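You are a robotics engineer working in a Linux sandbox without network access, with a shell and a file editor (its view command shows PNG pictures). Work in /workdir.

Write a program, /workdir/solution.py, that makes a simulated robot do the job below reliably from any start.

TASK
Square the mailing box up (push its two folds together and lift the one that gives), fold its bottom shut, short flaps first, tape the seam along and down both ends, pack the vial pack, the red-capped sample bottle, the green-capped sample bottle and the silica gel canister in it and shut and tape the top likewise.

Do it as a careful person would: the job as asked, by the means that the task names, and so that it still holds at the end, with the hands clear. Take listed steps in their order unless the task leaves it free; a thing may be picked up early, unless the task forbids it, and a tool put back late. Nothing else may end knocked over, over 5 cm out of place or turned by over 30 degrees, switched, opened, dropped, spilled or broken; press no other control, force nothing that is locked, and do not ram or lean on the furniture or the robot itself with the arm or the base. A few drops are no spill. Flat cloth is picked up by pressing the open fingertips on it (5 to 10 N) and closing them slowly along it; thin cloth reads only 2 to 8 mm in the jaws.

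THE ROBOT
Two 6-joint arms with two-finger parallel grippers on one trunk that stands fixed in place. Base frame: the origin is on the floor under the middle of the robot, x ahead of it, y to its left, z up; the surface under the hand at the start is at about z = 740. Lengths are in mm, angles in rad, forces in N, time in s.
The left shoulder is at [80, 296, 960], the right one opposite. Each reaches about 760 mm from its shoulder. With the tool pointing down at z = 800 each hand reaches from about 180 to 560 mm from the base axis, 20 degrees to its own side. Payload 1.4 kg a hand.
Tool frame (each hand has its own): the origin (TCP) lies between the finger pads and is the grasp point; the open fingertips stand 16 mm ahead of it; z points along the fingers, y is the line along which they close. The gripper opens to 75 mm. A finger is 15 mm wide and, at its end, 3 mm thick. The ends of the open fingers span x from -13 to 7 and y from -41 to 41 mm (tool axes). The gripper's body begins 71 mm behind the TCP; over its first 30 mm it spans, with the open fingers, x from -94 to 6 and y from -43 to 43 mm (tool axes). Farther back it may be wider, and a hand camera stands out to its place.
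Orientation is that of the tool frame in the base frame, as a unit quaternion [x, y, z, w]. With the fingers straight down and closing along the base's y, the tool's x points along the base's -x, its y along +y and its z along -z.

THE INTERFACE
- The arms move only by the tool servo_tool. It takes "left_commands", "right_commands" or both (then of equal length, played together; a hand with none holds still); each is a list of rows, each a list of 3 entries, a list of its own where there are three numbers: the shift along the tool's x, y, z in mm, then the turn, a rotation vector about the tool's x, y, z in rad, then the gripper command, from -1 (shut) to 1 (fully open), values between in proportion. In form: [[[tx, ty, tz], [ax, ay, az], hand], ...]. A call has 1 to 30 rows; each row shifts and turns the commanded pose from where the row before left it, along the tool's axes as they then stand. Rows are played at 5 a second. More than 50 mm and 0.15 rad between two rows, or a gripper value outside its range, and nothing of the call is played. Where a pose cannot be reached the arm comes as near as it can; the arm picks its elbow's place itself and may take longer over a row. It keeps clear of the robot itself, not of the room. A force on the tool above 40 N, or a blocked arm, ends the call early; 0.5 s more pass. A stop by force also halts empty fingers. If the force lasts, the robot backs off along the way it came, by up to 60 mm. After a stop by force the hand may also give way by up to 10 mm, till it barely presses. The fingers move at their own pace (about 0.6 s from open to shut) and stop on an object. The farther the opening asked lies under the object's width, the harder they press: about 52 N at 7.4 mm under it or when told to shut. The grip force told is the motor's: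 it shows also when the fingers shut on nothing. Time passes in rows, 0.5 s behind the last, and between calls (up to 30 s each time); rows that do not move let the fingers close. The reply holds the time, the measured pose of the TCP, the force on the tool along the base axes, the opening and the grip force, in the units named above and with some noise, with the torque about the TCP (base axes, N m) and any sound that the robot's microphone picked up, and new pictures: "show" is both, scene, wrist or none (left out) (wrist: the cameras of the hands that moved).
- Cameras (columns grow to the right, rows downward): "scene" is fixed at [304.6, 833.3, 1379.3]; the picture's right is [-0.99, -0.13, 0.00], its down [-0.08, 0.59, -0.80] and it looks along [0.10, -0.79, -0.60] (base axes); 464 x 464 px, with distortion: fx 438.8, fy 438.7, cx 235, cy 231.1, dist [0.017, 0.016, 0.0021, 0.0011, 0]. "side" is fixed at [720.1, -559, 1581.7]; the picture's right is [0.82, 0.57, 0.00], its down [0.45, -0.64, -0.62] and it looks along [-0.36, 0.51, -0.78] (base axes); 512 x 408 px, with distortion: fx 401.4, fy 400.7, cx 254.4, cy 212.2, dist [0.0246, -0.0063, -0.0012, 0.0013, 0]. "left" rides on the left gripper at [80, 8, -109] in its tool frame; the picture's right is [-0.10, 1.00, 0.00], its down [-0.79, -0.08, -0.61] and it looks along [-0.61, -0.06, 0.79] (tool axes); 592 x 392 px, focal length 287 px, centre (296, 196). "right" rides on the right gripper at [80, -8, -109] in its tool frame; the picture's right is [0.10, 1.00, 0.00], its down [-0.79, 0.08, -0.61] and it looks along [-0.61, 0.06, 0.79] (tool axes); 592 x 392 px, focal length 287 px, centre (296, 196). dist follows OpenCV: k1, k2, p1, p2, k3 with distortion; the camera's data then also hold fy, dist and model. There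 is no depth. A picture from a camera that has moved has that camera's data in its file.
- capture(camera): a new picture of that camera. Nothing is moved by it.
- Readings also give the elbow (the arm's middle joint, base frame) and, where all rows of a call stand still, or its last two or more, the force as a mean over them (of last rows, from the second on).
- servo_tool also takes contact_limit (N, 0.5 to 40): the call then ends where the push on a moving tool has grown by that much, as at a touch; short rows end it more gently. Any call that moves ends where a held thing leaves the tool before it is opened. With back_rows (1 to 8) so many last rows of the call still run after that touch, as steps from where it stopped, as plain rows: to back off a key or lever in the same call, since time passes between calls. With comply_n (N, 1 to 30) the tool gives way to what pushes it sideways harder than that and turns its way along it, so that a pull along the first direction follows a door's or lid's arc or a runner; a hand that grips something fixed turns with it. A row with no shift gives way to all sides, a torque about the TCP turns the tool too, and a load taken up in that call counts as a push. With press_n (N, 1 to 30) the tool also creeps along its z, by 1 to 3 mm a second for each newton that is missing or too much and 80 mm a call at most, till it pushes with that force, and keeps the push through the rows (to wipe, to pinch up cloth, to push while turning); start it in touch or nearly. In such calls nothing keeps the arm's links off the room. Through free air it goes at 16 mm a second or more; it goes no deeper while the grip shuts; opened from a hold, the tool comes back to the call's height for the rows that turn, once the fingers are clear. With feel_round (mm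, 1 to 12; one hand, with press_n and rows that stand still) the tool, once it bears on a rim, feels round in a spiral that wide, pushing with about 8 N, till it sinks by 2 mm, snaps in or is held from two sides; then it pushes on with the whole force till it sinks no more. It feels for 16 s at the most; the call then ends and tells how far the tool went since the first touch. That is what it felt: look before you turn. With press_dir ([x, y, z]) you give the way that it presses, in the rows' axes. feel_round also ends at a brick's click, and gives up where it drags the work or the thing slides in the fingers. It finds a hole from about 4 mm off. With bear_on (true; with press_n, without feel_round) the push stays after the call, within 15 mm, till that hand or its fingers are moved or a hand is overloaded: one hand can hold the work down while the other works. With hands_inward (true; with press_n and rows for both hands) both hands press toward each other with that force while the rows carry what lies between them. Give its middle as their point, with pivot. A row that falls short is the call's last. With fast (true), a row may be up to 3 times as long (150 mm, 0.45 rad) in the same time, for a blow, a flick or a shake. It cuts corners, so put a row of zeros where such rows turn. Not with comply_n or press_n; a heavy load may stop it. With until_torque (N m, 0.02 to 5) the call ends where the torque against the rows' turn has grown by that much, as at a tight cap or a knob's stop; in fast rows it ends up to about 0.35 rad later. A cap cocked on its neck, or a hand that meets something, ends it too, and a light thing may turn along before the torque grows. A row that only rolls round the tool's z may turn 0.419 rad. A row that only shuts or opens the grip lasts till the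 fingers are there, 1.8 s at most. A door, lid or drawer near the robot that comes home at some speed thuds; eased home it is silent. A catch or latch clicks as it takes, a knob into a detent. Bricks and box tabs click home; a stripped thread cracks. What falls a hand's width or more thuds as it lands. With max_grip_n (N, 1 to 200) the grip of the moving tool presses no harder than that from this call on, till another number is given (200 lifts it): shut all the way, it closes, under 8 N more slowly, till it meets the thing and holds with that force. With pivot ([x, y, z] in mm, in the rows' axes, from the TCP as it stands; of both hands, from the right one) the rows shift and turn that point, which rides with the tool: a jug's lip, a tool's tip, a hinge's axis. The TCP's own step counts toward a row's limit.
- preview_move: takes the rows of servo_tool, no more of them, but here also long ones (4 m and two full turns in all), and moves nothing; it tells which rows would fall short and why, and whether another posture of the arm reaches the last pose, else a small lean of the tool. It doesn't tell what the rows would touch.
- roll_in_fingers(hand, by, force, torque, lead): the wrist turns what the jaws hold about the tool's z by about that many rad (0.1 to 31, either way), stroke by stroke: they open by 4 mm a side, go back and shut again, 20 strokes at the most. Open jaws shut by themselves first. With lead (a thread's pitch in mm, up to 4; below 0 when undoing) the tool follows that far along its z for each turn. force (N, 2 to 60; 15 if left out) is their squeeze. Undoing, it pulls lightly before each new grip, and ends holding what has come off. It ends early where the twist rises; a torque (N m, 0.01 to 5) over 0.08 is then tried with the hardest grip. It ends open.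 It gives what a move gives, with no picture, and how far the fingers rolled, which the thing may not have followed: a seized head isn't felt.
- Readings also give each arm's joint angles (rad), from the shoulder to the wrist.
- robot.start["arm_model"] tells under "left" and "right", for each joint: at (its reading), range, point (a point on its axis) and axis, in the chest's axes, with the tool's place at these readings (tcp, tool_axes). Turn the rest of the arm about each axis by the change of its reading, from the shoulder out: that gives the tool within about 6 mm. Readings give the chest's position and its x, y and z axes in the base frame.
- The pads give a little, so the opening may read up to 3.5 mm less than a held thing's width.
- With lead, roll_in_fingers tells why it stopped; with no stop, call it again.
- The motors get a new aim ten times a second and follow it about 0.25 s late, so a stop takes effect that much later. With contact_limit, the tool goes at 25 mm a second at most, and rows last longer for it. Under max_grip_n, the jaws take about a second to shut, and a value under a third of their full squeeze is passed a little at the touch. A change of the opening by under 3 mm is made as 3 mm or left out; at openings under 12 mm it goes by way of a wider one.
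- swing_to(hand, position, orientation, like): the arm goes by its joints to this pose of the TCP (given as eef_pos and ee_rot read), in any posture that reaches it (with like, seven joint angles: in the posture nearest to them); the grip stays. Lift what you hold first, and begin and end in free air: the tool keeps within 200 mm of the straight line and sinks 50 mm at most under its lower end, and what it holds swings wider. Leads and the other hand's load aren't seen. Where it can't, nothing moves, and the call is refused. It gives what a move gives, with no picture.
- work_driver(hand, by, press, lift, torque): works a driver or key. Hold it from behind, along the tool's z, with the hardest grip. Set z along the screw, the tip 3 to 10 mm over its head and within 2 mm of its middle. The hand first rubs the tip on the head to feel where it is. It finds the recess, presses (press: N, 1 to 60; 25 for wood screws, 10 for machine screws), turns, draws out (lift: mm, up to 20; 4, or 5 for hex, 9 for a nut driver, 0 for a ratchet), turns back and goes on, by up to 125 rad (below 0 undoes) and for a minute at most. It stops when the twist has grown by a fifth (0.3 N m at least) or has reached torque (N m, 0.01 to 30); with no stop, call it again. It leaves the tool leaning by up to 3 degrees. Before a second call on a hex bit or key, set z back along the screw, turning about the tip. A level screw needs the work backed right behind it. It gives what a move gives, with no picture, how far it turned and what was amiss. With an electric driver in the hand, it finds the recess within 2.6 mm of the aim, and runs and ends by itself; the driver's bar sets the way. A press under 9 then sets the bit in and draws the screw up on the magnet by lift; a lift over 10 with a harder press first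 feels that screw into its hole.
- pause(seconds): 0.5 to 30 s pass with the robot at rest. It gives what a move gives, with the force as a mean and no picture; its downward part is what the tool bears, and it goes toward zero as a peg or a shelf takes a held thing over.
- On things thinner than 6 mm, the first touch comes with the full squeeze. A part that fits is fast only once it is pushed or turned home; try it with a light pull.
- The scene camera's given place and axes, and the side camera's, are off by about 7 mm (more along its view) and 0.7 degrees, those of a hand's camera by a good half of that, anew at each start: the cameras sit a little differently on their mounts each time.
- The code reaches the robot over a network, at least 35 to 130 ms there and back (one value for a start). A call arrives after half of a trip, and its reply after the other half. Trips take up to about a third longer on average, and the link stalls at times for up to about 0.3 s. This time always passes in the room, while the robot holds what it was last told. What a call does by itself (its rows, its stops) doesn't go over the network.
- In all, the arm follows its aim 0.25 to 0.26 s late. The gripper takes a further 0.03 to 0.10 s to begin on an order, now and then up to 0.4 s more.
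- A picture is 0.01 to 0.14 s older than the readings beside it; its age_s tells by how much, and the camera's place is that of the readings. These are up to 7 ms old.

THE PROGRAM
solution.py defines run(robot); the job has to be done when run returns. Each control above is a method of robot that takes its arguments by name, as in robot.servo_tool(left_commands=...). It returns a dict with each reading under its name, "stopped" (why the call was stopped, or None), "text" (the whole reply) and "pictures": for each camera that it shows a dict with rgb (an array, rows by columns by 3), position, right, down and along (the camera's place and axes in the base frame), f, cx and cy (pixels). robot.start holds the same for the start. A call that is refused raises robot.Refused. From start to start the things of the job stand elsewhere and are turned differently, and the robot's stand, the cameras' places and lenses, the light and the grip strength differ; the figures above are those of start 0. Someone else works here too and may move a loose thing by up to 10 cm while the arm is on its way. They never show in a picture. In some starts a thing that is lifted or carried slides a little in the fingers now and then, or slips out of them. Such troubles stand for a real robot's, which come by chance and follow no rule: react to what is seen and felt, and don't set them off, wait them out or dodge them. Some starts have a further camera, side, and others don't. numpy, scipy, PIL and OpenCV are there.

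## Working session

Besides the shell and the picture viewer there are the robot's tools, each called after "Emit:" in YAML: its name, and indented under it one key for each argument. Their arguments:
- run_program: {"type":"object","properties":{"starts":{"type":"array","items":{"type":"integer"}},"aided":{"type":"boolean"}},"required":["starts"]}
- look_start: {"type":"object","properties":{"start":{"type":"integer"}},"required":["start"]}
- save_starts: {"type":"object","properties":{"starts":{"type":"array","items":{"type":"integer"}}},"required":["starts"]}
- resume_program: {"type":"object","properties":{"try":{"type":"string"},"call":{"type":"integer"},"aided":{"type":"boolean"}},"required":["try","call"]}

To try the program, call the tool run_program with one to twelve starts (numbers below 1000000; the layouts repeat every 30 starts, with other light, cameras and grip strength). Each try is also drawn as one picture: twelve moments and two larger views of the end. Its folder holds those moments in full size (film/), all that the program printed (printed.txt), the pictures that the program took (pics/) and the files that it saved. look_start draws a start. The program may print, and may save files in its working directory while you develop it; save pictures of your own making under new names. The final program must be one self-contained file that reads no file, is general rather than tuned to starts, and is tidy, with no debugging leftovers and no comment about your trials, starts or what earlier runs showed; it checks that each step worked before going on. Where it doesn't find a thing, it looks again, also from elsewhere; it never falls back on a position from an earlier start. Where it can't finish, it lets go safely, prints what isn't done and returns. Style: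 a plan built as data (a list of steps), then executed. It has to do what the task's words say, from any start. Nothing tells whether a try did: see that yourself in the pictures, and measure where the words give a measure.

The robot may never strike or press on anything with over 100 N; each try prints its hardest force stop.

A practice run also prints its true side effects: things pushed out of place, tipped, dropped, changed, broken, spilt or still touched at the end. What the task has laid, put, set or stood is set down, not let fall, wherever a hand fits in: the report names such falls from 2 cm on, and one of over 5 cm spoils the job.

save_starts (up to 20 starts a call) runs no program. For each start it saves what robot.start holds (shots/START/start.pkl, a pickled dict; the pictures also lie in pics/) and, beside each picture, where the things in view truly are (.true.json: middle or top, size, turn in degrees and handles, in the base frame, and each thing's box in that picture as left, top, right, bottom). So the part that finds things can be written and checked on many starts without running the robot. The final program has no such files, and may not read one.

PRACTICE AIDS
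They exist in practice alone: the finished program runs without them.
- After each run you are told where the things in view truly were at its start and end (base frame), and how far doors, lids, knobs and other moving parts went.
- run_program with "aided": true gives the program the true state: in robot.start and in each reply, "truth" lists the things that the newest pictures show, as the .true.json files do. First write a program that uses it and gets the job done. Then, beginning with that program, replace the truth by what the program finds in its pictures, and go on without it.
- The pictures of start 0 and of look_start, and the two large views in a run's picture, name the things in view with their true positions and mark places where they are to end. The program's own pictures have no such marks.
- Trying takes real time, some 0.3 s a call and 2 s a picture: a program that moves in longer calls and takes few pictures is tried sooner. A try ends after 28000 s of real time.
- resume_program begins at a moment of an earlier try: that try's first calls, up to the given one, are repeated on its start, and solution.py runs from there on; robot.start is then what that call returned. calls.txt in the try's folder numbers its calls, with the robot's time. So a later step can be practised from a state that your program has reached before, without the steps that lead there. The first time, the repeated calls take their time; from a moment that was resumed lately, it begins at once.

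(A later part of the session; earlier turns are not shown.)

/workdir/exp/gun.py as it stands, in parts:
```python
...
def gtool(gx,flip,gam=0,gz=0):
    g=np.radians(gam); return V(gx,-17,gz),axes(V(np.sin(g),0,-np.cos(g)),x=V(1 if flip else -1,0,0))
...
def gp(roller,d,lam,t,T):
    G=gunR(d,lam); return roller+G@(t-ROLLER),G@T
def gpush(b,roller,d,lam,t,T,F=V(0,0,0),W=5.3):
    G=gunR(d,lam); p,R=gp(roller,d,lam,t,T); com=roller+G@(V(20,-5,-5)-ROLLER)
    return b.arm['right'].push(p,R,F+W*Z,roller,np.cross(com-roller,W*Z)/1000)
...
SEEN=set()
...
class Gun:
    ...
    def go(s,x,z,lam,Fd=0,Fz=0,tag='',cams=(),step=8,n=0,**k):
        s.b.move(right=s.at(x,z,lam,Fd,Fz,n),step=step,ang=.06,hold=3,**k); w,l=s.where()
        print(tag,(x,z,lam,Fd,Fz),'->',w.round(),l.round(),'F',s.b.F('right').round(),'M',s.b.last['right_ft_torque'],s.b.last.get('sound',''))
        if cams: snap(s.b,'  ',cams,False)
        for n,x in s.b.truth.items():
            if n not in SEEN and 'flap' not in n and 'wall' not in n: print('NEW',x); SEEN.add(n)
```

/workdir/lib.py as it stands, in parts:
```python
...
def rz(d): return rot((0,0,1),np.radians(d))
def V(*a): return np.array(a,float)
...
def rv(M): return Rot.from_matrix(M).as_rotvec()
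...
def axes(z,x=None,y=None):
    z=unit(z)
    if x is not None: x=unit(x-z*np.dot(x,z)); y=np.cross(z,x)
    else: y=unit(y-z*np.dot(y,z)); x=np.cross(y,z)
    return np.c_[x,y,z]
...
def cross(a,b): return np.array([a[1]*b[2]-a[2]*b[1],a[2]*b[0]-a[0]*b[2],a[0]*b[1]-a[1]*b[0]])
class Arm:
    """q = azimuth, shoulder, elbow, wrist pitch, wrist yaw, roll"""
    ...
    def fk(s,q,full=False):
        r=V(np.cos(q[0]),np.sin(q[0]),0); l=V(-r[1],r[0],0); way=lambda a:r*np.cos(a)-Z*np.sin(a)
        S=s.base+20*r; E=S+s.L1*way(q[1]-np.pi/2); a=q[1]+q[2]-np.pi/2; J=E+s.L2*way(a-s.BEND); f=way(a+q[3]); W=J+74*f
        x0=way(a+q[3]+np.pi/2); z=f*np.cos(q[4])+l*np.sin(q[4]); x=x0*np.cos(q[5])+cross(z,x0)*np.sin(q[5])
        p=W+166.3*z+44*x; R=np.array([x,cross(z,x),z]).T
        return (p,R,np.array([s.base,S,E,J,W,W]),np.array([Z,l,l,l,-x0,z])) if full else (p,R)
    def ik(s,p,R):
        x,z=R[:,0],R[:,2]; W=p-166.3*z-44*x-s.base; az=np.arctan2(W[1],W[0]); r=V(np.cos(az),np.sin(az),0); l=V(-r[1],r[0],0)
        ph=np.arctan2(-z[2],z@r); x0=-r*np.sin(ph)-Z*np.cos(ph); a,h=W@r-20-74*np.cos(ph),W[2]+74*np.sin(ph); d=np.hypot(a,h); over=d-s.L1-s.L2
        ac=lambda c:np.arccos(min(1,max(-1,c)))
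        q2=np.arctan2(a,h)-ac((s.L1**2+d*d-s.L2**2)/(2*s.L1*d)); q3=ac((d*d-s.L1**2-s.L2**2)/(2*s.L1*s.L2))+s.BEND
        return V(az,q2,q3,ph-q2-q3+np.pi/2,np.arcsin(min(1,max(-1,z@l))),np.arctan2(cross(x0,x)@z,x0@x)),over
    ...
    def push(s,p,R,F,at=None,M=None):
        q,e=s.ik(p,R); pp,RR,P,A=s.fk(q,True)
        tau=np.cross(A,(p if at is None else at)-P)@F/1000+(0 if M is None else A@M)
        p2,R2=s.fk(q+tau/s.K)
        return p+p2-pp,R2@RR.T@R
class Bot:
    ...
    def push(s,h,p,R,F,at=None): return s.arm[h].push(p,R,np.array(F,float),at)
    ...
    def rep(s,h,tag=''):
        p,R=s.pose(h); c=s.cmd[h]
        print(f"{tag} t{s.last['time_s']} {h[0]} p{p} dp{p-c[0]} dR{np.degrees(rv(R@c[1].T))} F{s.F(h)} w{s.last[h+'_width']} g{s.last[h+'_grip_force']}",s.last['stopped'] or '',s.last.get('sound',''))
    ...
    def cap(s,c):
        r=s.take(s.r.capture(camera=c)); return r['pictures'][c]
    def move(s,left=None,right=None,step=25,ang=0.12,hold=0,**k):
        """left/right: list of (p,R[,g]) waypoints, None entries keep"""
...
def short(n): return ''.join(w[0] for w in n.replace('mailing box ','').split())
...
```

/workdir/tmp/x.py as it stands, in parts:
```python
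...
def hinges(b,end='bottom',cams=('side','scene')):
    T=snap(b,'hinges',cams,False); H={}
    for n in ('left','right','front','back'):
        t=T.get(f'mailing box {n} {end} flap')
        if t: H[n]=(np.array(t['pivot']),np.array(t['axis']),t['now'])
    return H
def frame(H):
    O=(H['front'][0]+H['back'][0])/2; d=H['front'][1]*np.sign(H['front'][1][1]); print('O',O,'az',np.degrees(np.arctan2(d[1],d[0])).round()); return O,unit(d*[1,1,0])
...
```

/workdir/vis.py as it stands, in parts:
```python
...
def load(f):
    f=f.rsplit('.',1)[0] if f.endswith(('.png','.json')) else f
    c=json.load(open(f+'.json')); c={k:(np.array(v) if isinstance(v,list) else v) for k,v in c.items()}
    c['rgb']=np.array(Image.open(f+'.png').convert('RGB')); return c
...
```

Emit:
resume_program:
  try: "029_start0"
  call: 203
  aided: true

```text
start 0: the program ran to its end; ended at 363 s after 24 calls; force stops 0; side effects: post carton front bottom is still touched; post gun is still touched; picture: runs/031_start0/film.png
truly, at the start (base frame, mm): mailing box middle [427.0, 32.0, 742.0], turned -87.0 degrees; vial pack middle [358.0, 258.0, 759.0], turned -87.0 degrees; mailing box inside top [383.0, 30.0, 828.0], turned -87.0 degrees; red-capped sample bottle middle [301.0, -331.0, 775.0], turned -74.0 degrees; green-capped sample bottle middle [554.0, 244.0, 775.0], turned 61.0 degrees; silica gel canister middle [598.0, 375.0, 761.0], turned -93.0 degrees; mailing box back bottom flap middle [341.0, -142.0, 752.0], turned to 0.0 degrees (shut 90.0, open 0.0); mailing box right bottom flap middle [347.0, -177.0, 745.0], turned to -0.0 degrees (shut 90.0, open 0.0); mailing box back wall middle [435.0, -138.0, 752.0], turned to 178.0 degrees (shut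 90.0, open 0.0); mailing box right wall middle [437.0, -173.0, 745.0], turned to 2.0 degrees (shut 90.0, open 0.0); mailing box front bottom flap middle [333.0, 28.0, 742.0], turned to 0.0 degrees (shut 90.0, open 0.0); mailing box left bottom flap middle [336.0, 63.0, 749.0], turned to 0.0 degrees (shut 90.0, open 0.0); mailing box left wall middle [426.0, 67.0, 749.0], turned to 2.0 degrees (shut 90.0, open 0.0); mailing box back top flap middle [529.0, -133.0, 752.0], turned to 0.0 degrees (shut 90.0, open 0.0); mailing box right top flap middle [527.0, -169.0, 745.0], turned to -0.0 degrees (shut 90.0, open 0.0); mailing box front top flap middle [521.0, 36.0, 742.0], turned to 0.0 degrees (shut 90.0, open 0.0)
truly, at the end (base frame, mm): mailing box middle [355.0, -68.0, 876.0], turned -70.0 degrees; vial pack middle [358.0, 258.0, 759.0], turned -87.0 degrees; mailing box inside top [436.0, -38.0, 921.0], turned -70.0 degrees; red-capped sample bottle middle [301.0, -331.0, 775.0], turned -74.0 degrees; green-capped sample bottle middle [554.0, 245.0, 775.0], turned 62.0 degrees; silica gel canister middle [598.0, 375.0, 761.0], turned -93.0 degrees; mailing box left bottom flap middle [408.0, 34.0, 918.0], turned to 96.4 degrees (shut 90.0, open 0.0); mailing box left wall middle [394.0, 75.0, 876.0], turned to 88.9 degrees (shut 90.0, open 0.0); blue tape gun middle [455.0, -85.0, 1137.0], turned -85.0 degrees; mailing box front bottom flap middle [395.0, -53.0, 927.0], turned to 90.4 degrees (shut 90.0, open 0.0); mailing box back bottom flap middle [478.0, -26.0, 927.0], turned to 90.7 degrees (shut 90.0, open 0.0); mailing box back wall middle [518.0, -10.0, 876.0], turned to 91.1 degrees (shut 90.0, open 0.0); mailing box left top flap middle [394.0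, 74.0, 787.0], turned to 1.0 degrees (shut 90.0, open 0.0); mailing box right bottom flap middle [465.0, -114.0, 913.0], turned to 103.1 degrees (shut 90.0, open 0.0); mailing box front top flap middle [356.0, -68.0, 783.0], turned to 2.2 degrees (shut 90.0, open 0.0); mailing box back top flap middle [518.0, -10.0, 783.0], turned to -0.2 degrees (shut 90.0, open 0.0)
truly, parts that move: mailing box back bottom flap turns from 90 (shut) to 0 (open) degrees: 0 at the start, 0 to 90.8 on the way, 90.7 at the end; mailing box right bottom flap turns from 90 (shut) to 0 (open) degrees: -0 at the start, -0 to 103.2 on the way, 103.1 at the end; mailing box back wall turns from 90 (shut) to 0 (open) degrees: 178 at the start, 91.1 to 178 on the way, 91.1 at the end; mailing box right wall turns from 90 (shut) to 0 (open) degrees: 2 at the start, 2 to 88.9 on the way, 88.9 at the end; mailing box front bottom flap turns from 90 (shut) to 0 (open) degrees: 0 at the start, 0 to 90.5 on the way, 90.4 at the end; mailing box left bottom flap turns from 90 (shut) to 0 (open) degrees: 0 at the start, 0 to 96.9 on the way, 96.4 at the end; mailing box left wall turns from 90 (shut) to 0 (open) degrees: 2 at the start, 2 to 88.9 on the way, 88.9 at the end; mailing box back top flap turns from 90 (shut) to 0 (open) degrees: 0 at the start, -0.2 to 1.9 on the way, -0.2 at the end
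hinges lbf=96 lw=89 fbf=90 bbf=88 bw=91 rbf=103 [359.0, -67.0, 876.0] -69.0 90
O [441. -38. 927.] az 110.0
 (-180, 50, 0, 0, 0) -> [-181.   -3.   52.] -0.0 F [ 3. -0. -4.] M [0.1, -0.07, 0.05] 
 (-95, 50, 10, 0, 0) -> [-93.  -2.  57.] 9.0 F [ 1.  0. -4.] M [0.16, 0.04, 0.07] 
 (-95, 18, 15, 0, 1) -> [-93.  -1.  26.] 14.0 F [ 0.  0. -2.] M [0.08, 0.09, 0.04] 
  TXT heard: rip
 (-95, 14, 15, 0, 8) -> [-93.   1.  18.] 14.0 F [-0.  0.  4.] M [-0.06, 0.11, -0.01] 
  TXT stopped in row 16 (right hand): the arm was blocked; the commanded pose is now the measured one
STOPPED stopped in row 16 (right hand): the arm was blocked; the commanded pose is now the measured one
 (-95, 14, 15, 0, 18) -> [-93.  -2.  21.] 14.0 F [-2. -1.  3.] M [0.05, 0.15, 0.01] 
  TXT heard: rip, rip
  TXT stopped in row 19 (right hand): the arm was blocked; the commanded pose is now the measured one
STOPPED stopped in row 19 (right hand): the arm was blocked; the commanded pose is now the measured one
 (-55, 14, 15, 2, 16) -> [-51.  -1.  20.] 14.0 F [-0. -1.  1.] M [0.06, -0.12, -0.03] 
 (-40, 70, 15, 0, 0) -> [-35.  -1.  71.] 14.0 F [-1. -2. -5.] M [0.18, 0.07, 0.03] 
   lbf=97 lw=89 fbf=90 bbf=91 bw=91 rbf=103 rw=89 [359.0, -67.0, 876.0] -69.0 90
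 (-100, 50, -10, 0, 0) -> [-99.  -2.  52.] -9.0 F [ 0.  1. -4.] M [-0.01, 0.02, -0.06] 
 (-105, 14, -35, 0, 2) -> [-101.    3.   14.] -34.0 F [ 0.  0. -1.] M [0.21, 0.1, 0.03] 
  TXT heard: rip
 (-105, 14, -50, 0, 10) -> [-105.    3.    5.] -47.0 F [-2.  0.  6.] M [1.22, 0.31, 0.03] 
   lbf=96 lw=89 fbf=90 bbf=91 bw=91 rbf=103 [360.0, -66.0, 876.0] -69.0 90
 (-105, 14, -58, 0, 14) -> [-111.    2.   -6.] -52.0 F [0. 0. 8.] M [1.71, 0.42, 0.04] 
   lbf=96 lw=89 fbf=90 bbf=91 bw=91 rbf=103 [360.0, -66.0, 876.0] -69.0 90
  TXT heard: rip
 (-105, 14, -20, 0, 10) -> [-105.   -1.    7.] -20.0 F [-0. -0.  4.] M [0.94, 0.09, -0.01] 
  TXT heard: rip, rip, rip
 (-55, 14, 10, 2, 10) -> [-32.  -2.  16.] 7.0 F [ 0. -1.  6.] M [0.11, 0.11, 0.01] 
 (-40, 70, 15, 0, 0) -> [-35.  -0.  68.] 14.0 F [-1. -1. -5.] M [0.21, 0.0, 0.01] 
   lbf=96 lw=89 fbf=90 bbf=91 bw=91 rbf=103 ftf=2 [355.0, -68.0, 876.0] -70.0 90
```

```bash
cd /workdir; ./pic 31 side 4 1.5 170,60,370,350 1:
```

```text
4
```

View /workdir/tmp/m.png

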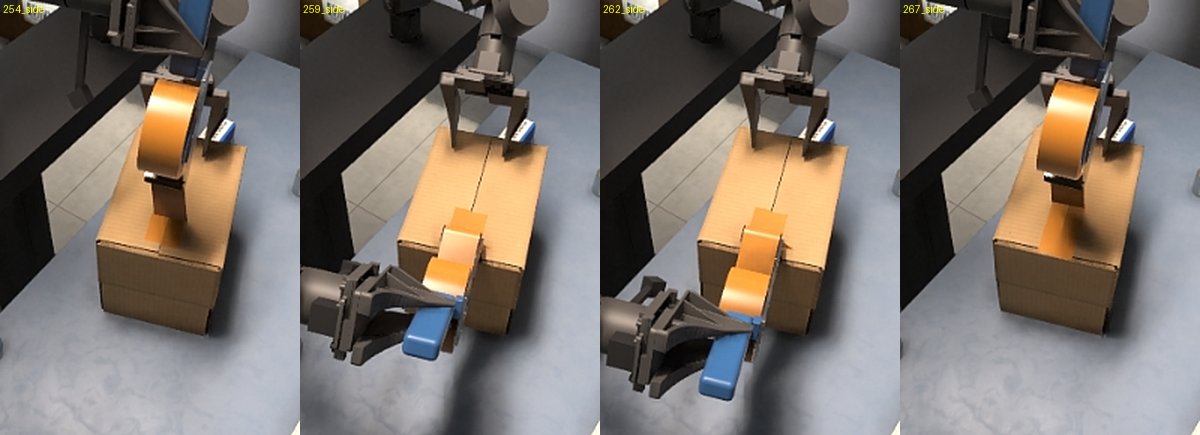

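```bash
cd /workdir
python3 - <<'E'
import pickle,numpy as np
exec(open('lib.py').read())
import glob
for run in ('031','029','022','011'):
  L=pickle.load(open(glob.glob(f'runs/{run}_*/log.pkl')[0],'rb'))
  for e,c,g in L[1:]:
    if 'left_eef_pos' in e:
      for h in ('left','right'):
        A=Arm(V(60,300*(1 if h=='left' else -1),959.8))
        dp=np.array(e[h+'_eef_pos'])-c[h][0]; dr=np.degrees(np.linalg.norm(rv(Rot.from_quat(e[h+'_ee_rot']).as_matrix()@c[h][1].T)))
        if np.linalg.norm(dp)>55 and (run!='031' or h=='right'): print(run,h,e['time_s'],np.linalg.norm(dp).round(),dr.round(),np.degrees(A.ik(*c[h])[0]-np.array(e[h+'_joint angles'])[[0,1,3,4,5,6]]),e['stopped'])
E
python3 - <<'E'
exec(open('/workdir/lib.py').read()); exec(open('/workdir/exp/gun.py').read())
class B: arm={'right':Arm(V(60,-300,959.8))}
O=V(441,-38,927); d=rz(110)@V(1,0,0); t,T=gtool(-62,1); A=B.arm['right']
p0,R0=gp(O-95*d+14*Z,d,15,t,T)
for F in (8,14,16,18):
    p,R=gpush(B,O-95*d+14*Z,d,15,t,T,-F*Z,4.6); print(F,np.linalg.norm(p-p0),np.degrees(A.ik(p,R)[0]-A.ik(p0,R0)[0]))
E
grep -n "" runs/031_start0/calls.txt | sed -n '206,214p' | cut -c1-200
```

```text
031 right 357.6 57.0 11.0 [   0.2    1.7    1.6    7.2 -113.3   -0.6] None
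029 left 306.6 84.0 17.0 [-53.1   3.4   3.4   9.6 -85.5  55.9] None
029 left 308.5 84.0 17.0 [-53.1   3.4   3.4   9.7 -85.5  55.9] None
022 right 99.7 66.0 14.0 [  3.1   1.9   2.    4.9 -28.4   1.5] None
022 right 101.5 73.0 15.0 [  3.3   3.6   2.8   4.5 -16.4   1.2] None
022 right 103.2 83.0 15.0 [  3.4   4.6   3.2   5.2 -24.3   1.1] None
022 right 104.8 82.0 13.0 [  2.8   5.    3.7   3.9 -29.6   0.6] None
011 left 7.0 66.0 12.0 [ -19.5    0.2   -0.9   -4.4 -100.7  -27.2] None
011 right 7.0 82.0 15.0 [  5.3   0.2  -0.5  -2.  -44.6   4.8] None
011 left 9.2 66.0 12.0 [ -19.6    0.2   -0.9   -4.4 -100.8  -27.3] None
011 right 9.2 84.0 17.0 [  5.   -0.3  -0.9  -2.1 -45.1   4.6] None
011 left 11.0 88.0 17.0 [ -21.3    0.1   -1.2   -5.8 -105.4  -28.5] None
011 right 11.0 106.0 22.0 [  6.3   0.   -0.2  -3.8 -39.9   5.9] None
011 left 13.2 87.0 17.0 [ -21.4    0.1   -1.1   -5.7 -105.5  -28.6] None
011 right 13.2 107.0 22.0 [  6.1   0.1  -0.7  -3.5 -39.4   5.8] None
011 right 15.0 66.0 13.0 [  4.    0.1  -0.5  -2.6 -49.5   3.2] None
011 right 35.9 62.0 7.0 [  1.3   5.1   2.5  -2.6 -63.    0.4] None
8 35.651171449351246 [-0.   1.   1.2  4.4  0.   0.3]
14 98.0858987770938 [ 0.   2.8  3.2 12.4  0.   1.4]
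16 118.42115656606786 [ 0.   3.5  3.9 15.1 -0.   1.7]
18 138.47696914053967 [-0.   4.1  4.6 17.7  0.   2.1]
206:206 311.6 s servo_tool
207:207 314.0 s servo_tool
208:208 316.6 s servo_tool
209:209 319.9 s servo_tool
210:210 324.2 s servo_tool
211:211 329.2 s servo_tool
212:212 333.0 s servo_tool
213:213 333.1 s capture
214:214 333.2 s capture
```

```bash
cd /workdir; cat >> exp/gun.py <<'E'
    def track(s,cam='side'):
        s.b.cap(cam); T={t['name'].replace('mailing box ',''):t for t in s.b.log[-1][0]['truth']}
        m=T.get('mailing box')
        if m:
            d=rz(m['yaw'])@V(1,0,0); d*=np.sign(d@s.d); c=np.array(m['centre']); n=np.cross(Z,d); O=c-85*n*np.sign((c-s.O)@n); O[2]=s.O[2]
            print('      box moved',(O-s.O).round(),' '.join(f"{short(n)}={t['now']:.0f}" for n,t in T.items() if 'now' in t and ('front' in n or 'back' in n) and 'flap' in n)); s.O,s.d=O,d
E
cat >> exp/fold2.py <<'E'
def holdseam(b,O,d,s=75,F=14,up=0,t=55,H=0):
    t=np.radians(t); R=axes(-d*np.sin(t)-Z*np.cos(t),x=d); P=O+s*d+(2+up)*Z
    return b.push('left',P-R@V(7,0,16),R,-F*Z+H*d,P)+(1,)
E
cat > exp/e14.py <<'E'
def main(b):
    H=hinges(b); O,d=frame(H); SEEN.update(b.truth); g=Gun(b,O,d)
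    b.move(left=[holdseam(b,O,d,85,14,0,40),holdseam(b,O,d,90,22,0,28,-3)],step=10,hold=2); b.rep('left'); g.track()
    g.go(-150,-45,-20)
    for F in (2,4,5.5,7,8.5):
        g.go(-134,-45,-20,F); g.go(-134,-39,-20,F)
        g.track()
        if 'rip' in str([e[0]['text'] for e in b.log[-3:]]): break
    g.go(-134,-20,-20,F); g.go(-134,-5,-15,F); g.track()
    g.go(-131,12,-5,2,1); g.go(-120,16,5,1,3); g.go(-100,14,15,1,6); g.track(); g.go(-40,14,15,1,6); g.go(10,14,15,1,6); g.track(); b.cap('scene')
E
cat exp/fold2.py exp/gun.py exp/e14.py > tmp/x.py; ./mk tmp/x.py 29 203
```

```text
/workdir/runs/029_start0 None 203 308.8 s capture
```

Emit:
resume_program:
  try: "029_start0"
  call: 203
  aided: true

```text
start 0: the program ran to its end; ended at 335 s after 19 calls; force stops 0; side effects: post carton back bottom is still touched; post carton front bottom is still touched; post gun is still touched; picture: runs/032_start0/film.png
truly, at the start (base frame, mm): mailing box middle [427.0, 32.0, 742.0], turned -87.0 degrees; vial pack middle [358.0, 258.0, 759.0], turned -87.0 degrees; mailing box inside top [383.0, 30.0, 828.0], turned -87.0 degrees; red-capped sample bottle middle [301.0, -331.0, 775.0], turned -74.0 degrees; green-capped sample bottle middle [554.0, 244.0, 775.0], turned 61.0 degrees; silica gel canister middle [598.0, 375.0, 761.0], turned -93.0 degrees; mailing box back bottom flap middle [341.0, -142.0, 752.0], turned to 0.0 degrees (shut 90.0, open 0.0); mailing box right bottom flap middle [347.0, -177.0, 745.0], turned to -0.0 degrees (shut 90.0, open 0.0); mailing box back wall middle [435.0, -138.0, 752.0], turned to 178.0 degrees (shut 90.0, open 0.0); mailing box right wall middle [437.0, -173.0, 745.0], turned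 to 2.0 degrees (shut 90.0, open 0.0); mailing box front bottom flap middle [333.0, 28.0, 742.0], turned to 0.0 degrees (shut 90.0, open 0.0); mailing box left bottom flap middle [336.0, 63.0, 749.0], turned to 0.0 degrees (shut 90.0, open 0.0); mailing box left wall middle [426.0, 67.0, 749.0], turned to 2.0 degrees (shut 90.0, open 0.0); mailing box back top flap middle [529.0, -133.0, 752.0], turned to 0.0 degrees (shut 90.0, open 0.0); mailing box right top flap middle [527.0, -169.0, 745.0], turned to -0.0 degrees (shut 90.0, open 0.0); mailing box front top flap middle [521.0, 36.0, 742.0], turned to 0.0 degrees (shut 90.0, open 0.0)
truly, at the end (base frame, mm): mailing box middle [359.0, -67.0, 876.0], turned -69.0 degrees; vial pack middle [358.0, 258.0, 759.0], turned -87.0 degrees; mailing box inside top [440.0, -36.0, 921.0], turned -69.0 degrees; red-capped sample bottle middle [301.0, -331.0, 775.0], turned -74.0 degrees; green-capped sample bottle middle [554.0, 245.0, 775.0], turned 62.0 degrees; silica gel canister middle [598.0, 375.0, 761.0], turned -93.0 degrees; mailing box left bottom flap middle [412.0, 36.0, 917.0], turned to 98.0 degrees (shut 90.0, open 0.0); mailing box left wall middle [398.0, 76.0, 876.0], turned to 88.9 degrees (shut 90.0, open 0.0); blue tape gun middle [433.0, -48.0, 1090.0], turned -84.0 degrees; mailing box front bottom flap middle [399.0, -52.0, 927.0], turned to 90.6 degrees (shut 90.0, open 0.0); mailing box back bottom flap middle [482.0, -24.0, 928.0], turned to 88.9 degrees (shut 90.0, open 0.0); mailing box back wall middle [523.0, -9.0, 876.0], turned to 91.1 degrees (shut 90.0, open 0.0); mailing box right bottom flap middle [469.0, -112.0, 913.0], turned to 103.2 degrees (shut 90.0, open 0.0); mailing box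 left top flap middle [398.0, 76.0, 786.0], turned to 1.0 degrees (shut 90.0, open 0.0); mailing box front top flap middle [359.0, -67.0, 783.0], turned to 0.7 degrees (shut 90.0, open 0.0); mailing box back top flap middle [522.0, -9.0, 783.0], turned to 0.8 degrees (shut 90.0, open 0.0)
truly, parts that move: mailing box back bottom flap turns from 90 (shut) to 0 (open) degrees: 0 at the start, 0 to 88.9 on the way, 88.9 at the end; mailing box right bottom flap turns from 90 (shut) to 0 (open) degrees: -0 at the start, -0 to 103.2 on the way, 103.2 at the end; mailing box back wall turns from 90 (shut) to 0 (open) degrees: 178 at the start, 91.1 to 178 on the way, 91.1 at the end; mailing box right wall turns from 90 (shut) to 0 (open) degrees: 2 at the start, 2 to 88.9 on the way, 88.9 at the end; mailing box front bottom flap turns from 90 (shut) to 0 (open) degrees: 0 at the start, 0 to 90.6 on the way, 90.6 at the end; mailing box left bottom flap turns from 90 (shut) to 0 (open) degrees: 0 at the start, 0 to 98 on the way, 98 at the end; mailing box left wall turns from 90 (shut) to 0 (open) degrees: 2 at the start, 2 to 88.9 on the way, 88.9 at the end; mailing box back top flap turns from 90 (shut) to 0 (open) degrees: 0 at the start, 0 to 1.3 on the way, 0.8 at the end
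hinges lbf=96 lw=89 fbf=90 bbf=88 bw=91 rbf=103 [359.0, -67.0, 876.0] -69.0 90
O [441. -38. 927.] az 110.0
 t311.2 l p[408.7  42.9 939.3] dp[ 38.3 -29.2  60.5] dR[-10.8 -10.7   1.3] F[-2.   3.7 17.7] w75.0 g0.2  
      box moved [-3.  1.  0.] fbf=90 bbf=88 ftf=0 btf=1
 (-150, -45, -20, 0, 0) -> [-154.   -2.  -39.] -20.0 F [-0.  0. -4.] M [-0.03, 0.0, 0.01] 
 (-134, -45, -20, 2, 0) -> [-138.   -2.  -40.] -20.0 F [ 2. -2. -4.] M [-0.44, -0.1, 0.12] 
 (-134, -39, -20, 2, 0) -> [-138.   -1.  -38.] -20.0 F [ 1. -2. -6.] M [-0.46, -0.21, 0.07] 
      box moved [0. 0. 0.] fbf=90 bbf=88 ftf=0 btf=1
 (-134, -20, -20, 2, 0) -> [-138.    0.  -21.] -20.0 F [ 1. -2. -6.] M [-0.43, -0.17, 0.06] 
 (-134, -5, -15, 2, 0) -> [-138.   -1.   -4.] -15.0 F [ 1. -3. -6.] M [-0.46, -0.18, 0.09] 
      box moved [0. 0. 0.] fbf=90 bbf=88 ftf=0 btf=1
 (-131, 12, -5, 2, 1) -> [-133.   -1.   13.] -5.0 F [ 2. -2. -4.] M [-0.31, -0.24, 0.05] 
 (-120, 16, 5, 1, 3) -> [-131.    1.   14.] 6.0 F [ 2. -2. -3.] M [-0.25, -0.15, 0.02] 
  TXT heard: rip
 (-100, 14, 15, 1, 6) -> [-126.    7.   14.] 18.0 F [ 0. -4.  2.] M [-0.63, -0.14, 0.04] 
      box moved [0. 0. 0.] fbf=90 bbf=88 ftf=1 btf=1
 (-40, 14, 15, 1, 6) -> [-47.   4.  19.] 16.0 F [-2. -3.  3.] M [-0.43, 0.28, -0.05] 
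  TXT heard: snap
 (10, 14, 15, 1, 6) -> [ 7.  3. 19.] 15.0 F [-2. -3.  2.] M [-0.31, 0.17, -0.06] 
      box moved [0. 0. 0.] fbf=91 bbf=89 ftf=1 btf=1
```

```bash
cd /workdir; ./pic 32 side 4 1.5 170,60,370,350 -4:
```

```text
4
```

View /workdir/tmp/m.png

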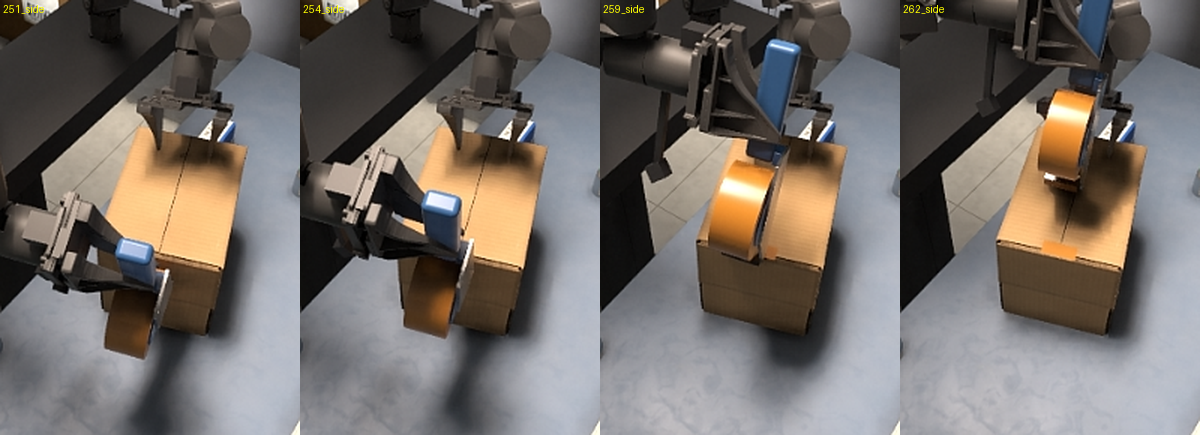

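```bash
cd /workdir; cat > exp/e14.py <<'E'
def main(b):
    H=hinges(b); O,d=frame(H); SEEN.update(b.truth); g=Gun(b,O,d)
    b.move(left=[holdseam(b,O,d,85,14,0,40),holdseam(b,O,d,90,24,0,25,-4)],step=10,hold=2); b.rep('left'); g.track()
    g.go(-150,-45,-40,step=20)
    for F in (3,4.5,6,7.5,9,10.5):
        g.go(-134,-45,-40,F); g.go(-134,-39,-40,F)
        g.track()
        if 'heard: rip' in str([e[0]['text'] for e in b.log[-3:]]): break
    F+=1
    g.go(-134,-20,-40,F); g.go(-134,-3,-35,F); g.track()
    g.go(-131,8,-20,F*.7,F*.7); g.go(-120,14,-5,3,F); g.go(-100,14,10,2,9); g.track(); g.go(-60,14,15,2,9); g.go(-20,14,15,2,9); g.go(10,14,15,2,9); g.track(); b.cap('scene'); b.rep('left')
E
cat exp/fold2.py exp/gun.py exp/e14.py > tmp/x.py; ./mk tmp/x.py 29 203
```

```text
/workdir/runs/029_start0 None 203 308.8 s capture
```

Emit:
resume_program:
  try: "029_start0"
  call: 203
  aided: true

```text
start 0: the program ran to its end; ended at 339 s after 20 calls; force stops 0; side effects: post carton back bottom is still touched; post carton front bottom is still touched; post gun is still touched; picture: runs/033_start0/film.png
truly, at the start (base frame, mm): mailing box middle [427.0, 32.0, 742.0], turned -87.0 degrees; vial pack middle [358.0, 258.0, 759.0], turned -87.0 degrees; mailing box inside top [383.0, 30.0, 828.0], turned -87.0 degrees; red-capped sample bottle middle [301.0, -331.0, 775.0], turned -74.0 degrees; green-capped sample bottle middle [554.0, 244.0, 775.0], turned 61.0 degrees; silica gel canister middle [598.0, 375.0, 761.0], turned -93.0 degrees; mailing box back bottom flap middle [341.0, -142.0, 752.0], turned to 0.0 degrees (shut 90.0, open 0.0); mailing box right bottom flap middle [347.0, -177.0, 745.0], turned to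 -0.0 degrees (shut 90.0, open 0.0); mailing box back wall middle [435.0, -138.0, 752.0], turned to 178.0 degrees (shut 90.0, open 0.0); mailing box right wall middle [437.0, -173.0, 745.0], turned to 2.0 degrees (shut 90.0, open 0.0); mailing box front bottom flap middle [333.0, 28.0, 742.0], turned to 0.0 degrees (shut 90.0, open 0.0); mailing box left bottom flap middle [336.0, 63.0, 749.0], turned to 0.0 degrees (shut 90.0, open 0.0); mailing box left wall middle [426.0, 67.0, 749.0], turned to 2.0 degrees (shut 90.0, open 0.0); mailing box back top flap middle [529.0, -133.0, 752.0], turned to 0.0 degrees (shut 90.0, open 0.0); mailing box right top flap middle [527.0, -169.0, 745.0], turned to -0.0 degrees (shut 90.0, open 0.0); mailing box front top flap middle [521.0, 36.0, 742.0], turned to 0.0 degrees (shut 90.0, open 0.0)
truly, at the end (base frame, mm): mailing box middle [350.0, -58.0, 885.0], turned -70.0 degrees; vial pack middle [358.0, 258.0, 759.0], turned -87.0 degrees; mailing box inside top [430.0, -25.0, 929.0], turned -70.0 degrees; red-capped sample bottle middle [301.0, -331.0, 775.0], turned -74.0 degrees; green-capped sample bottle middle [554.0, 245.0, 775.0], turned 62.0 degrees; silica gel canister middle [598.0, 375.0, 761.0], turned -93.0 degrees; mailing box left bottom flap middle [403.0, 47.0, 920.0], turned to 97.3 degrees (shut 90.0, open 0.0); mailing box left wall middle [390.0, 84.0, 875.0], turned to 89.1 degrees (shut 90.0, open 0.0); blue tape gun middle [431.0, -145.0, 1033.0], turned -102.0 degrees; mailing box front bottom flap middle [389.0, -40.0, 935.0], turned to 90.6 degrees (shut 90.0, open 0.0); mailing box back bottom flap middle [472.0, -12.0, 935.0], turned to 90.5 degrees (shut 90.0, open 0.0); mailing box back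 wall middle [513.0, -1.0, 885.0], turned to 90.9 degrees (shut 90.0, open 0.0); mailing box right bottom flap middle [459.0, -102.0, 928.0], turned to 103.2 degrees (shut 90.0, open 0.0); mailing box left top flap middle [392.0, 77.0, 786.0], turned to 1.0 degrees (shut 90.0, open 0.0); mailing box right wall middle [474.0, -144.0, 894.0], turned to 89.1 degrees (shut 90.0, open 0.0); mailing box back top flap middle [518.0, -7.0, 791.0], turned to -2.4 degrees (shut 90.0, open 0.0)
truly, parts that move: mailing box back bottom flap turns from 90 (shut) to 0 (open) degrees: 0 at the start, 0 to 90.5 on the way, 90.5 at the end; mailing box right bottom flap turns from 90 (shut) to 0 (open) degrees: -0 at the start, -0 to 103.2 on the way, 103.2 at the end; mailing box back wall turns from 90 (shut) to 0 (open) degrees: 178 at the start, 90.9 to 178 on the way, 90.9 at the end; mailing box right wall turns from 90 (shut) to 0 (open) degrees: 2 at the start, 2 to 89.1 on the way, 89.1 at the end; mailing box front bottom flap turns from 90 (shut) to 0 (open) degrees: 0 at the start, 0 to 90.6 on the way, 90.6 at the end; mailing box left bottom flap turns from 90 (shut) to 0 (open) degrees: 0 at the start, 0 to 97.3 on the way, 97.3 at the end; mailing box left wall turns from 90 (shut) to 0 (open) degrees: 2 at the start, 2 to 89.1 on the way, 89.1 at the end; mailing box back top flap turns from 90 (shut) to 0 (open) degrees: 0 at the start, -2.4 to 1.3 on the way, -2.4 at the end
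hinges lbf=96 lw=89 fbf=90 bbf=88 bw=91 rbf=103 [359.0, -67.0, 876.0] -69.0 90
O [441. -38. 927.] az 110.0
 t311.4 l p[408.9  41.4 939.6] dp[ 34.2 -22.7  63.6] dR[-9.8 -9.7  1.8] F[-1.9  4.8 20.1] w75.0 g0.2  
      box moved [-3.  1.  0.] fbf=90 bbf=90 ftf=1 btf=1
 (-150, -45, -40, 0, 0) -> [-149.    1.  -43.] -40.0 F [-2.  1. -4.] M [-0.14, -0.04, -0.01] 
  TXT heard: rip
 (-134, -45, -40, 3, 0) -> [-135.    3.  -42.] -41.0 F [ 2. -4. -4.] M [-0.44, -0.1, 0.08] 
 (-134, -39, -40, 3, 0) -> [-135.    4.  -38.] -41.0 F [ 1. -4. -5.] M [-0.53, -0.17, 0.12] 
      box moved [0. 0. 0.] fbf=90 bbf=90 ftf=1 btf=1
  TXT heard: rip
 (-134, -20, -40, 4, 0) -> [-134.    2.  -23.] -41.0 F [ 2. -4. -6.] M [-0.68, -0.25, 0.04] 
  TXT heard: rip
 (-134, -3, -35, 4, 0) -> [-135.    2.   -5.] -36.0 F [ 2. -4. -5.] M [-0.7, -0.27, 0.07] 
      box moved [0. 0. 0.] fbf=90 bbf=90 ftf=1 btf=1
 (-131, 8, -20, 2.8, 2.8) -> [-138.    8.  -11.] -20.0 F [ 2. -4. -5.] M [-0.57, -0.25, 0.12] 
 (-120, 14, -5, 3, 4) -> [-136.   17.  -16.] -3.0 F [ 4. -5. -4.] M [-0.76, -0.35, 0.22] 
 (-100, 14, 10, 2, 9) -> [-131.   67.  -56.] 14.0 F [ 1. -6. -4.] M [-0.65, -0.38, 0.36] 
      box moved [-1.  0.  0.] fbf=90 bbf=90 ftf=1
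  TXT heard: snap
 (-60, 14, 15, 2, 9) -> [-132.   74.  -52.] 23.0 F [  2. -11.  -4.] M [-0.88, -0.48, 0.24] 
 (-20, 14, 15, 2, 9) -> [-124.   81.  -45.] 28.0 F [  2. -13.  -3.] M [-1.27, -0.42, 0.22] 
 (10, 14, 15, 2, 9) -> [-114.   83.  -34.] 30.0 F [  3. -14.  -1.] M [-1.53, -0.52, 0.23] 
      box moved [-7.  8.  0.] fbf=91 bbf=90 ftf=4
 t339.1 l p[399.2  51.7 940.8] dp[ 24.5 -12.4  64.8] dR[-7.5 -8.   1.7] F[-1.3  6.5 23.3] w75.0 g0.1
```

```bash
cd /workdir; ./pic 33 side 4 1.5 170,60,370,350 -4:
```

```text
4
```

View /workdir/tmp/m.png

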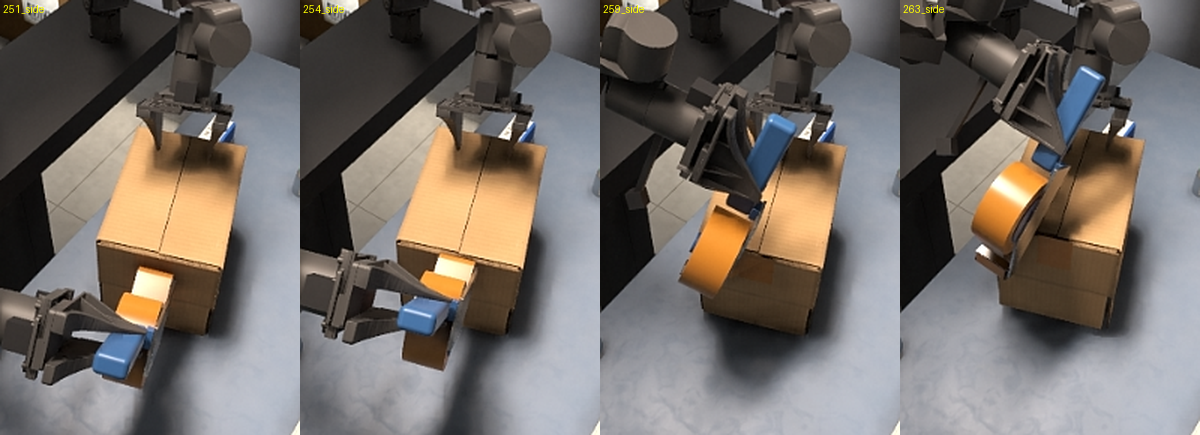

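```bash
cd /workdir
cat vis.py | head -30; python3 - <<'E'
exec(open('lib.py').read())
import vis,glob
L=pickle.load(open('runs/033_start0/log.pkl','rb')); e=[x[0] for x in L if 'left_eef_pos' in x[0]][-1]
out=[]
for f in (sorted(glob.glob('runs/033_start0/pics/*side.png'))[-1],sorted(glob.glob('runs/033_start0/pics/*scene.png'))[-1]):
    im=cv2.imread(f); c=json.load(open(f[:-3]+'json')); im=cv2.resize(im,None,fx=1.5,fy=1.5); im=np.clip((im/255.)**.6*255,0,255).astype('uint8')
    for h,y in (('left',300),('right',-300)):
        A=Arm(V(60,y,959.8)); q,_=A.ik(np.array(e[h+'_eef_pos']),Rot.from_quat(e[h+'_ee_rot']).as_matrix()); p,R,P,_=A.fk(q,True)
        pts=list(P[1:5])+[p-44*R[:,0]-100*R[:,2]]
        for a,r in zip(pts,(45,45,45,40,40)):
            x=a-c['position']; z=x@c['along']; u=(1.5*(c['cx']+c['f']*(x@c['right'])/z),1.5*(c['cy']+c['f']*(x@c['down'])/z)); cv2.circle(im,tuple(map(int,u)),int(1.5*c['f']*r/z),(0,255,0),1)
    out.append(im[:612])
cv2.imwrite('tmp/m.png',np.hstack([out[0][:,:560],out[1]]))
E
```

```text
import numpy as np, json, cv2
from PIL import Image
def load(f):
    f=f.rsplit('.',1)[0] if f.endswith(('.png','.json')) else f
    c=json.load(open(f+'.json')); c={k:(np.array(v) if isinstance(v,list) else v) for k,v in c.items()}
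    c['rgb']=np.array(Image.open(f+'.png').convert('RGB')); return c
def proj(c,P):
    M=np.array([c['right'],c['down'],c['along']]); X=(np.asarray(P,float)-c['position'])@M.T
    x,y=X[...,0]/X[...,2],X[...,1]/X[...,2]
    if 'dist' in c:
        k1,k2,p1,p2,k3=c['dist']; r=x*x+y*y; k=1+k1*r+k2*r*r+k3*r**3
        x,y=x*k+2*p1*x*y+p2*(r+2*x*x),y*k+p1*(r+2*y*y)+2*p2*x*y
    return np.stack([c['f']*x+c['cx'],c.get('fy',c['f'])*y+c['cy']],-1)
def ortho(c,o,u,v,W,H,s):
    a,b=np.meshgrid(np.arange(W)-W/2,np.arange(H)-H/2)
    P=np.array(o)+a[...,None]*np.array(u)/s+b[...,None]*np.array(v)/s
    m=proj(c,P).astype(np.float32); return cv2.remap(c['rgb'],m[...,0],m[...,1],cv2.INTER_CUBIC)
def grid(im,s,step=20):
    im=im.copy(); H,W=im.shape[:2]
    for k in range(-400,401,step):
        x=int(W/2+k*s); y=int(H/2+k*s)
        for kk in range(-400,401,step): cv2.circle(im,(x,int(H/2+kk*s)),1,(0,255,0),-1)
        cv2.putText(im,str(k),(x-8,10),0,.3,(255,255,0)); cv2.putText(im,str(-k),(0,y+3),0,.3,(255,255,0))
    return im
```

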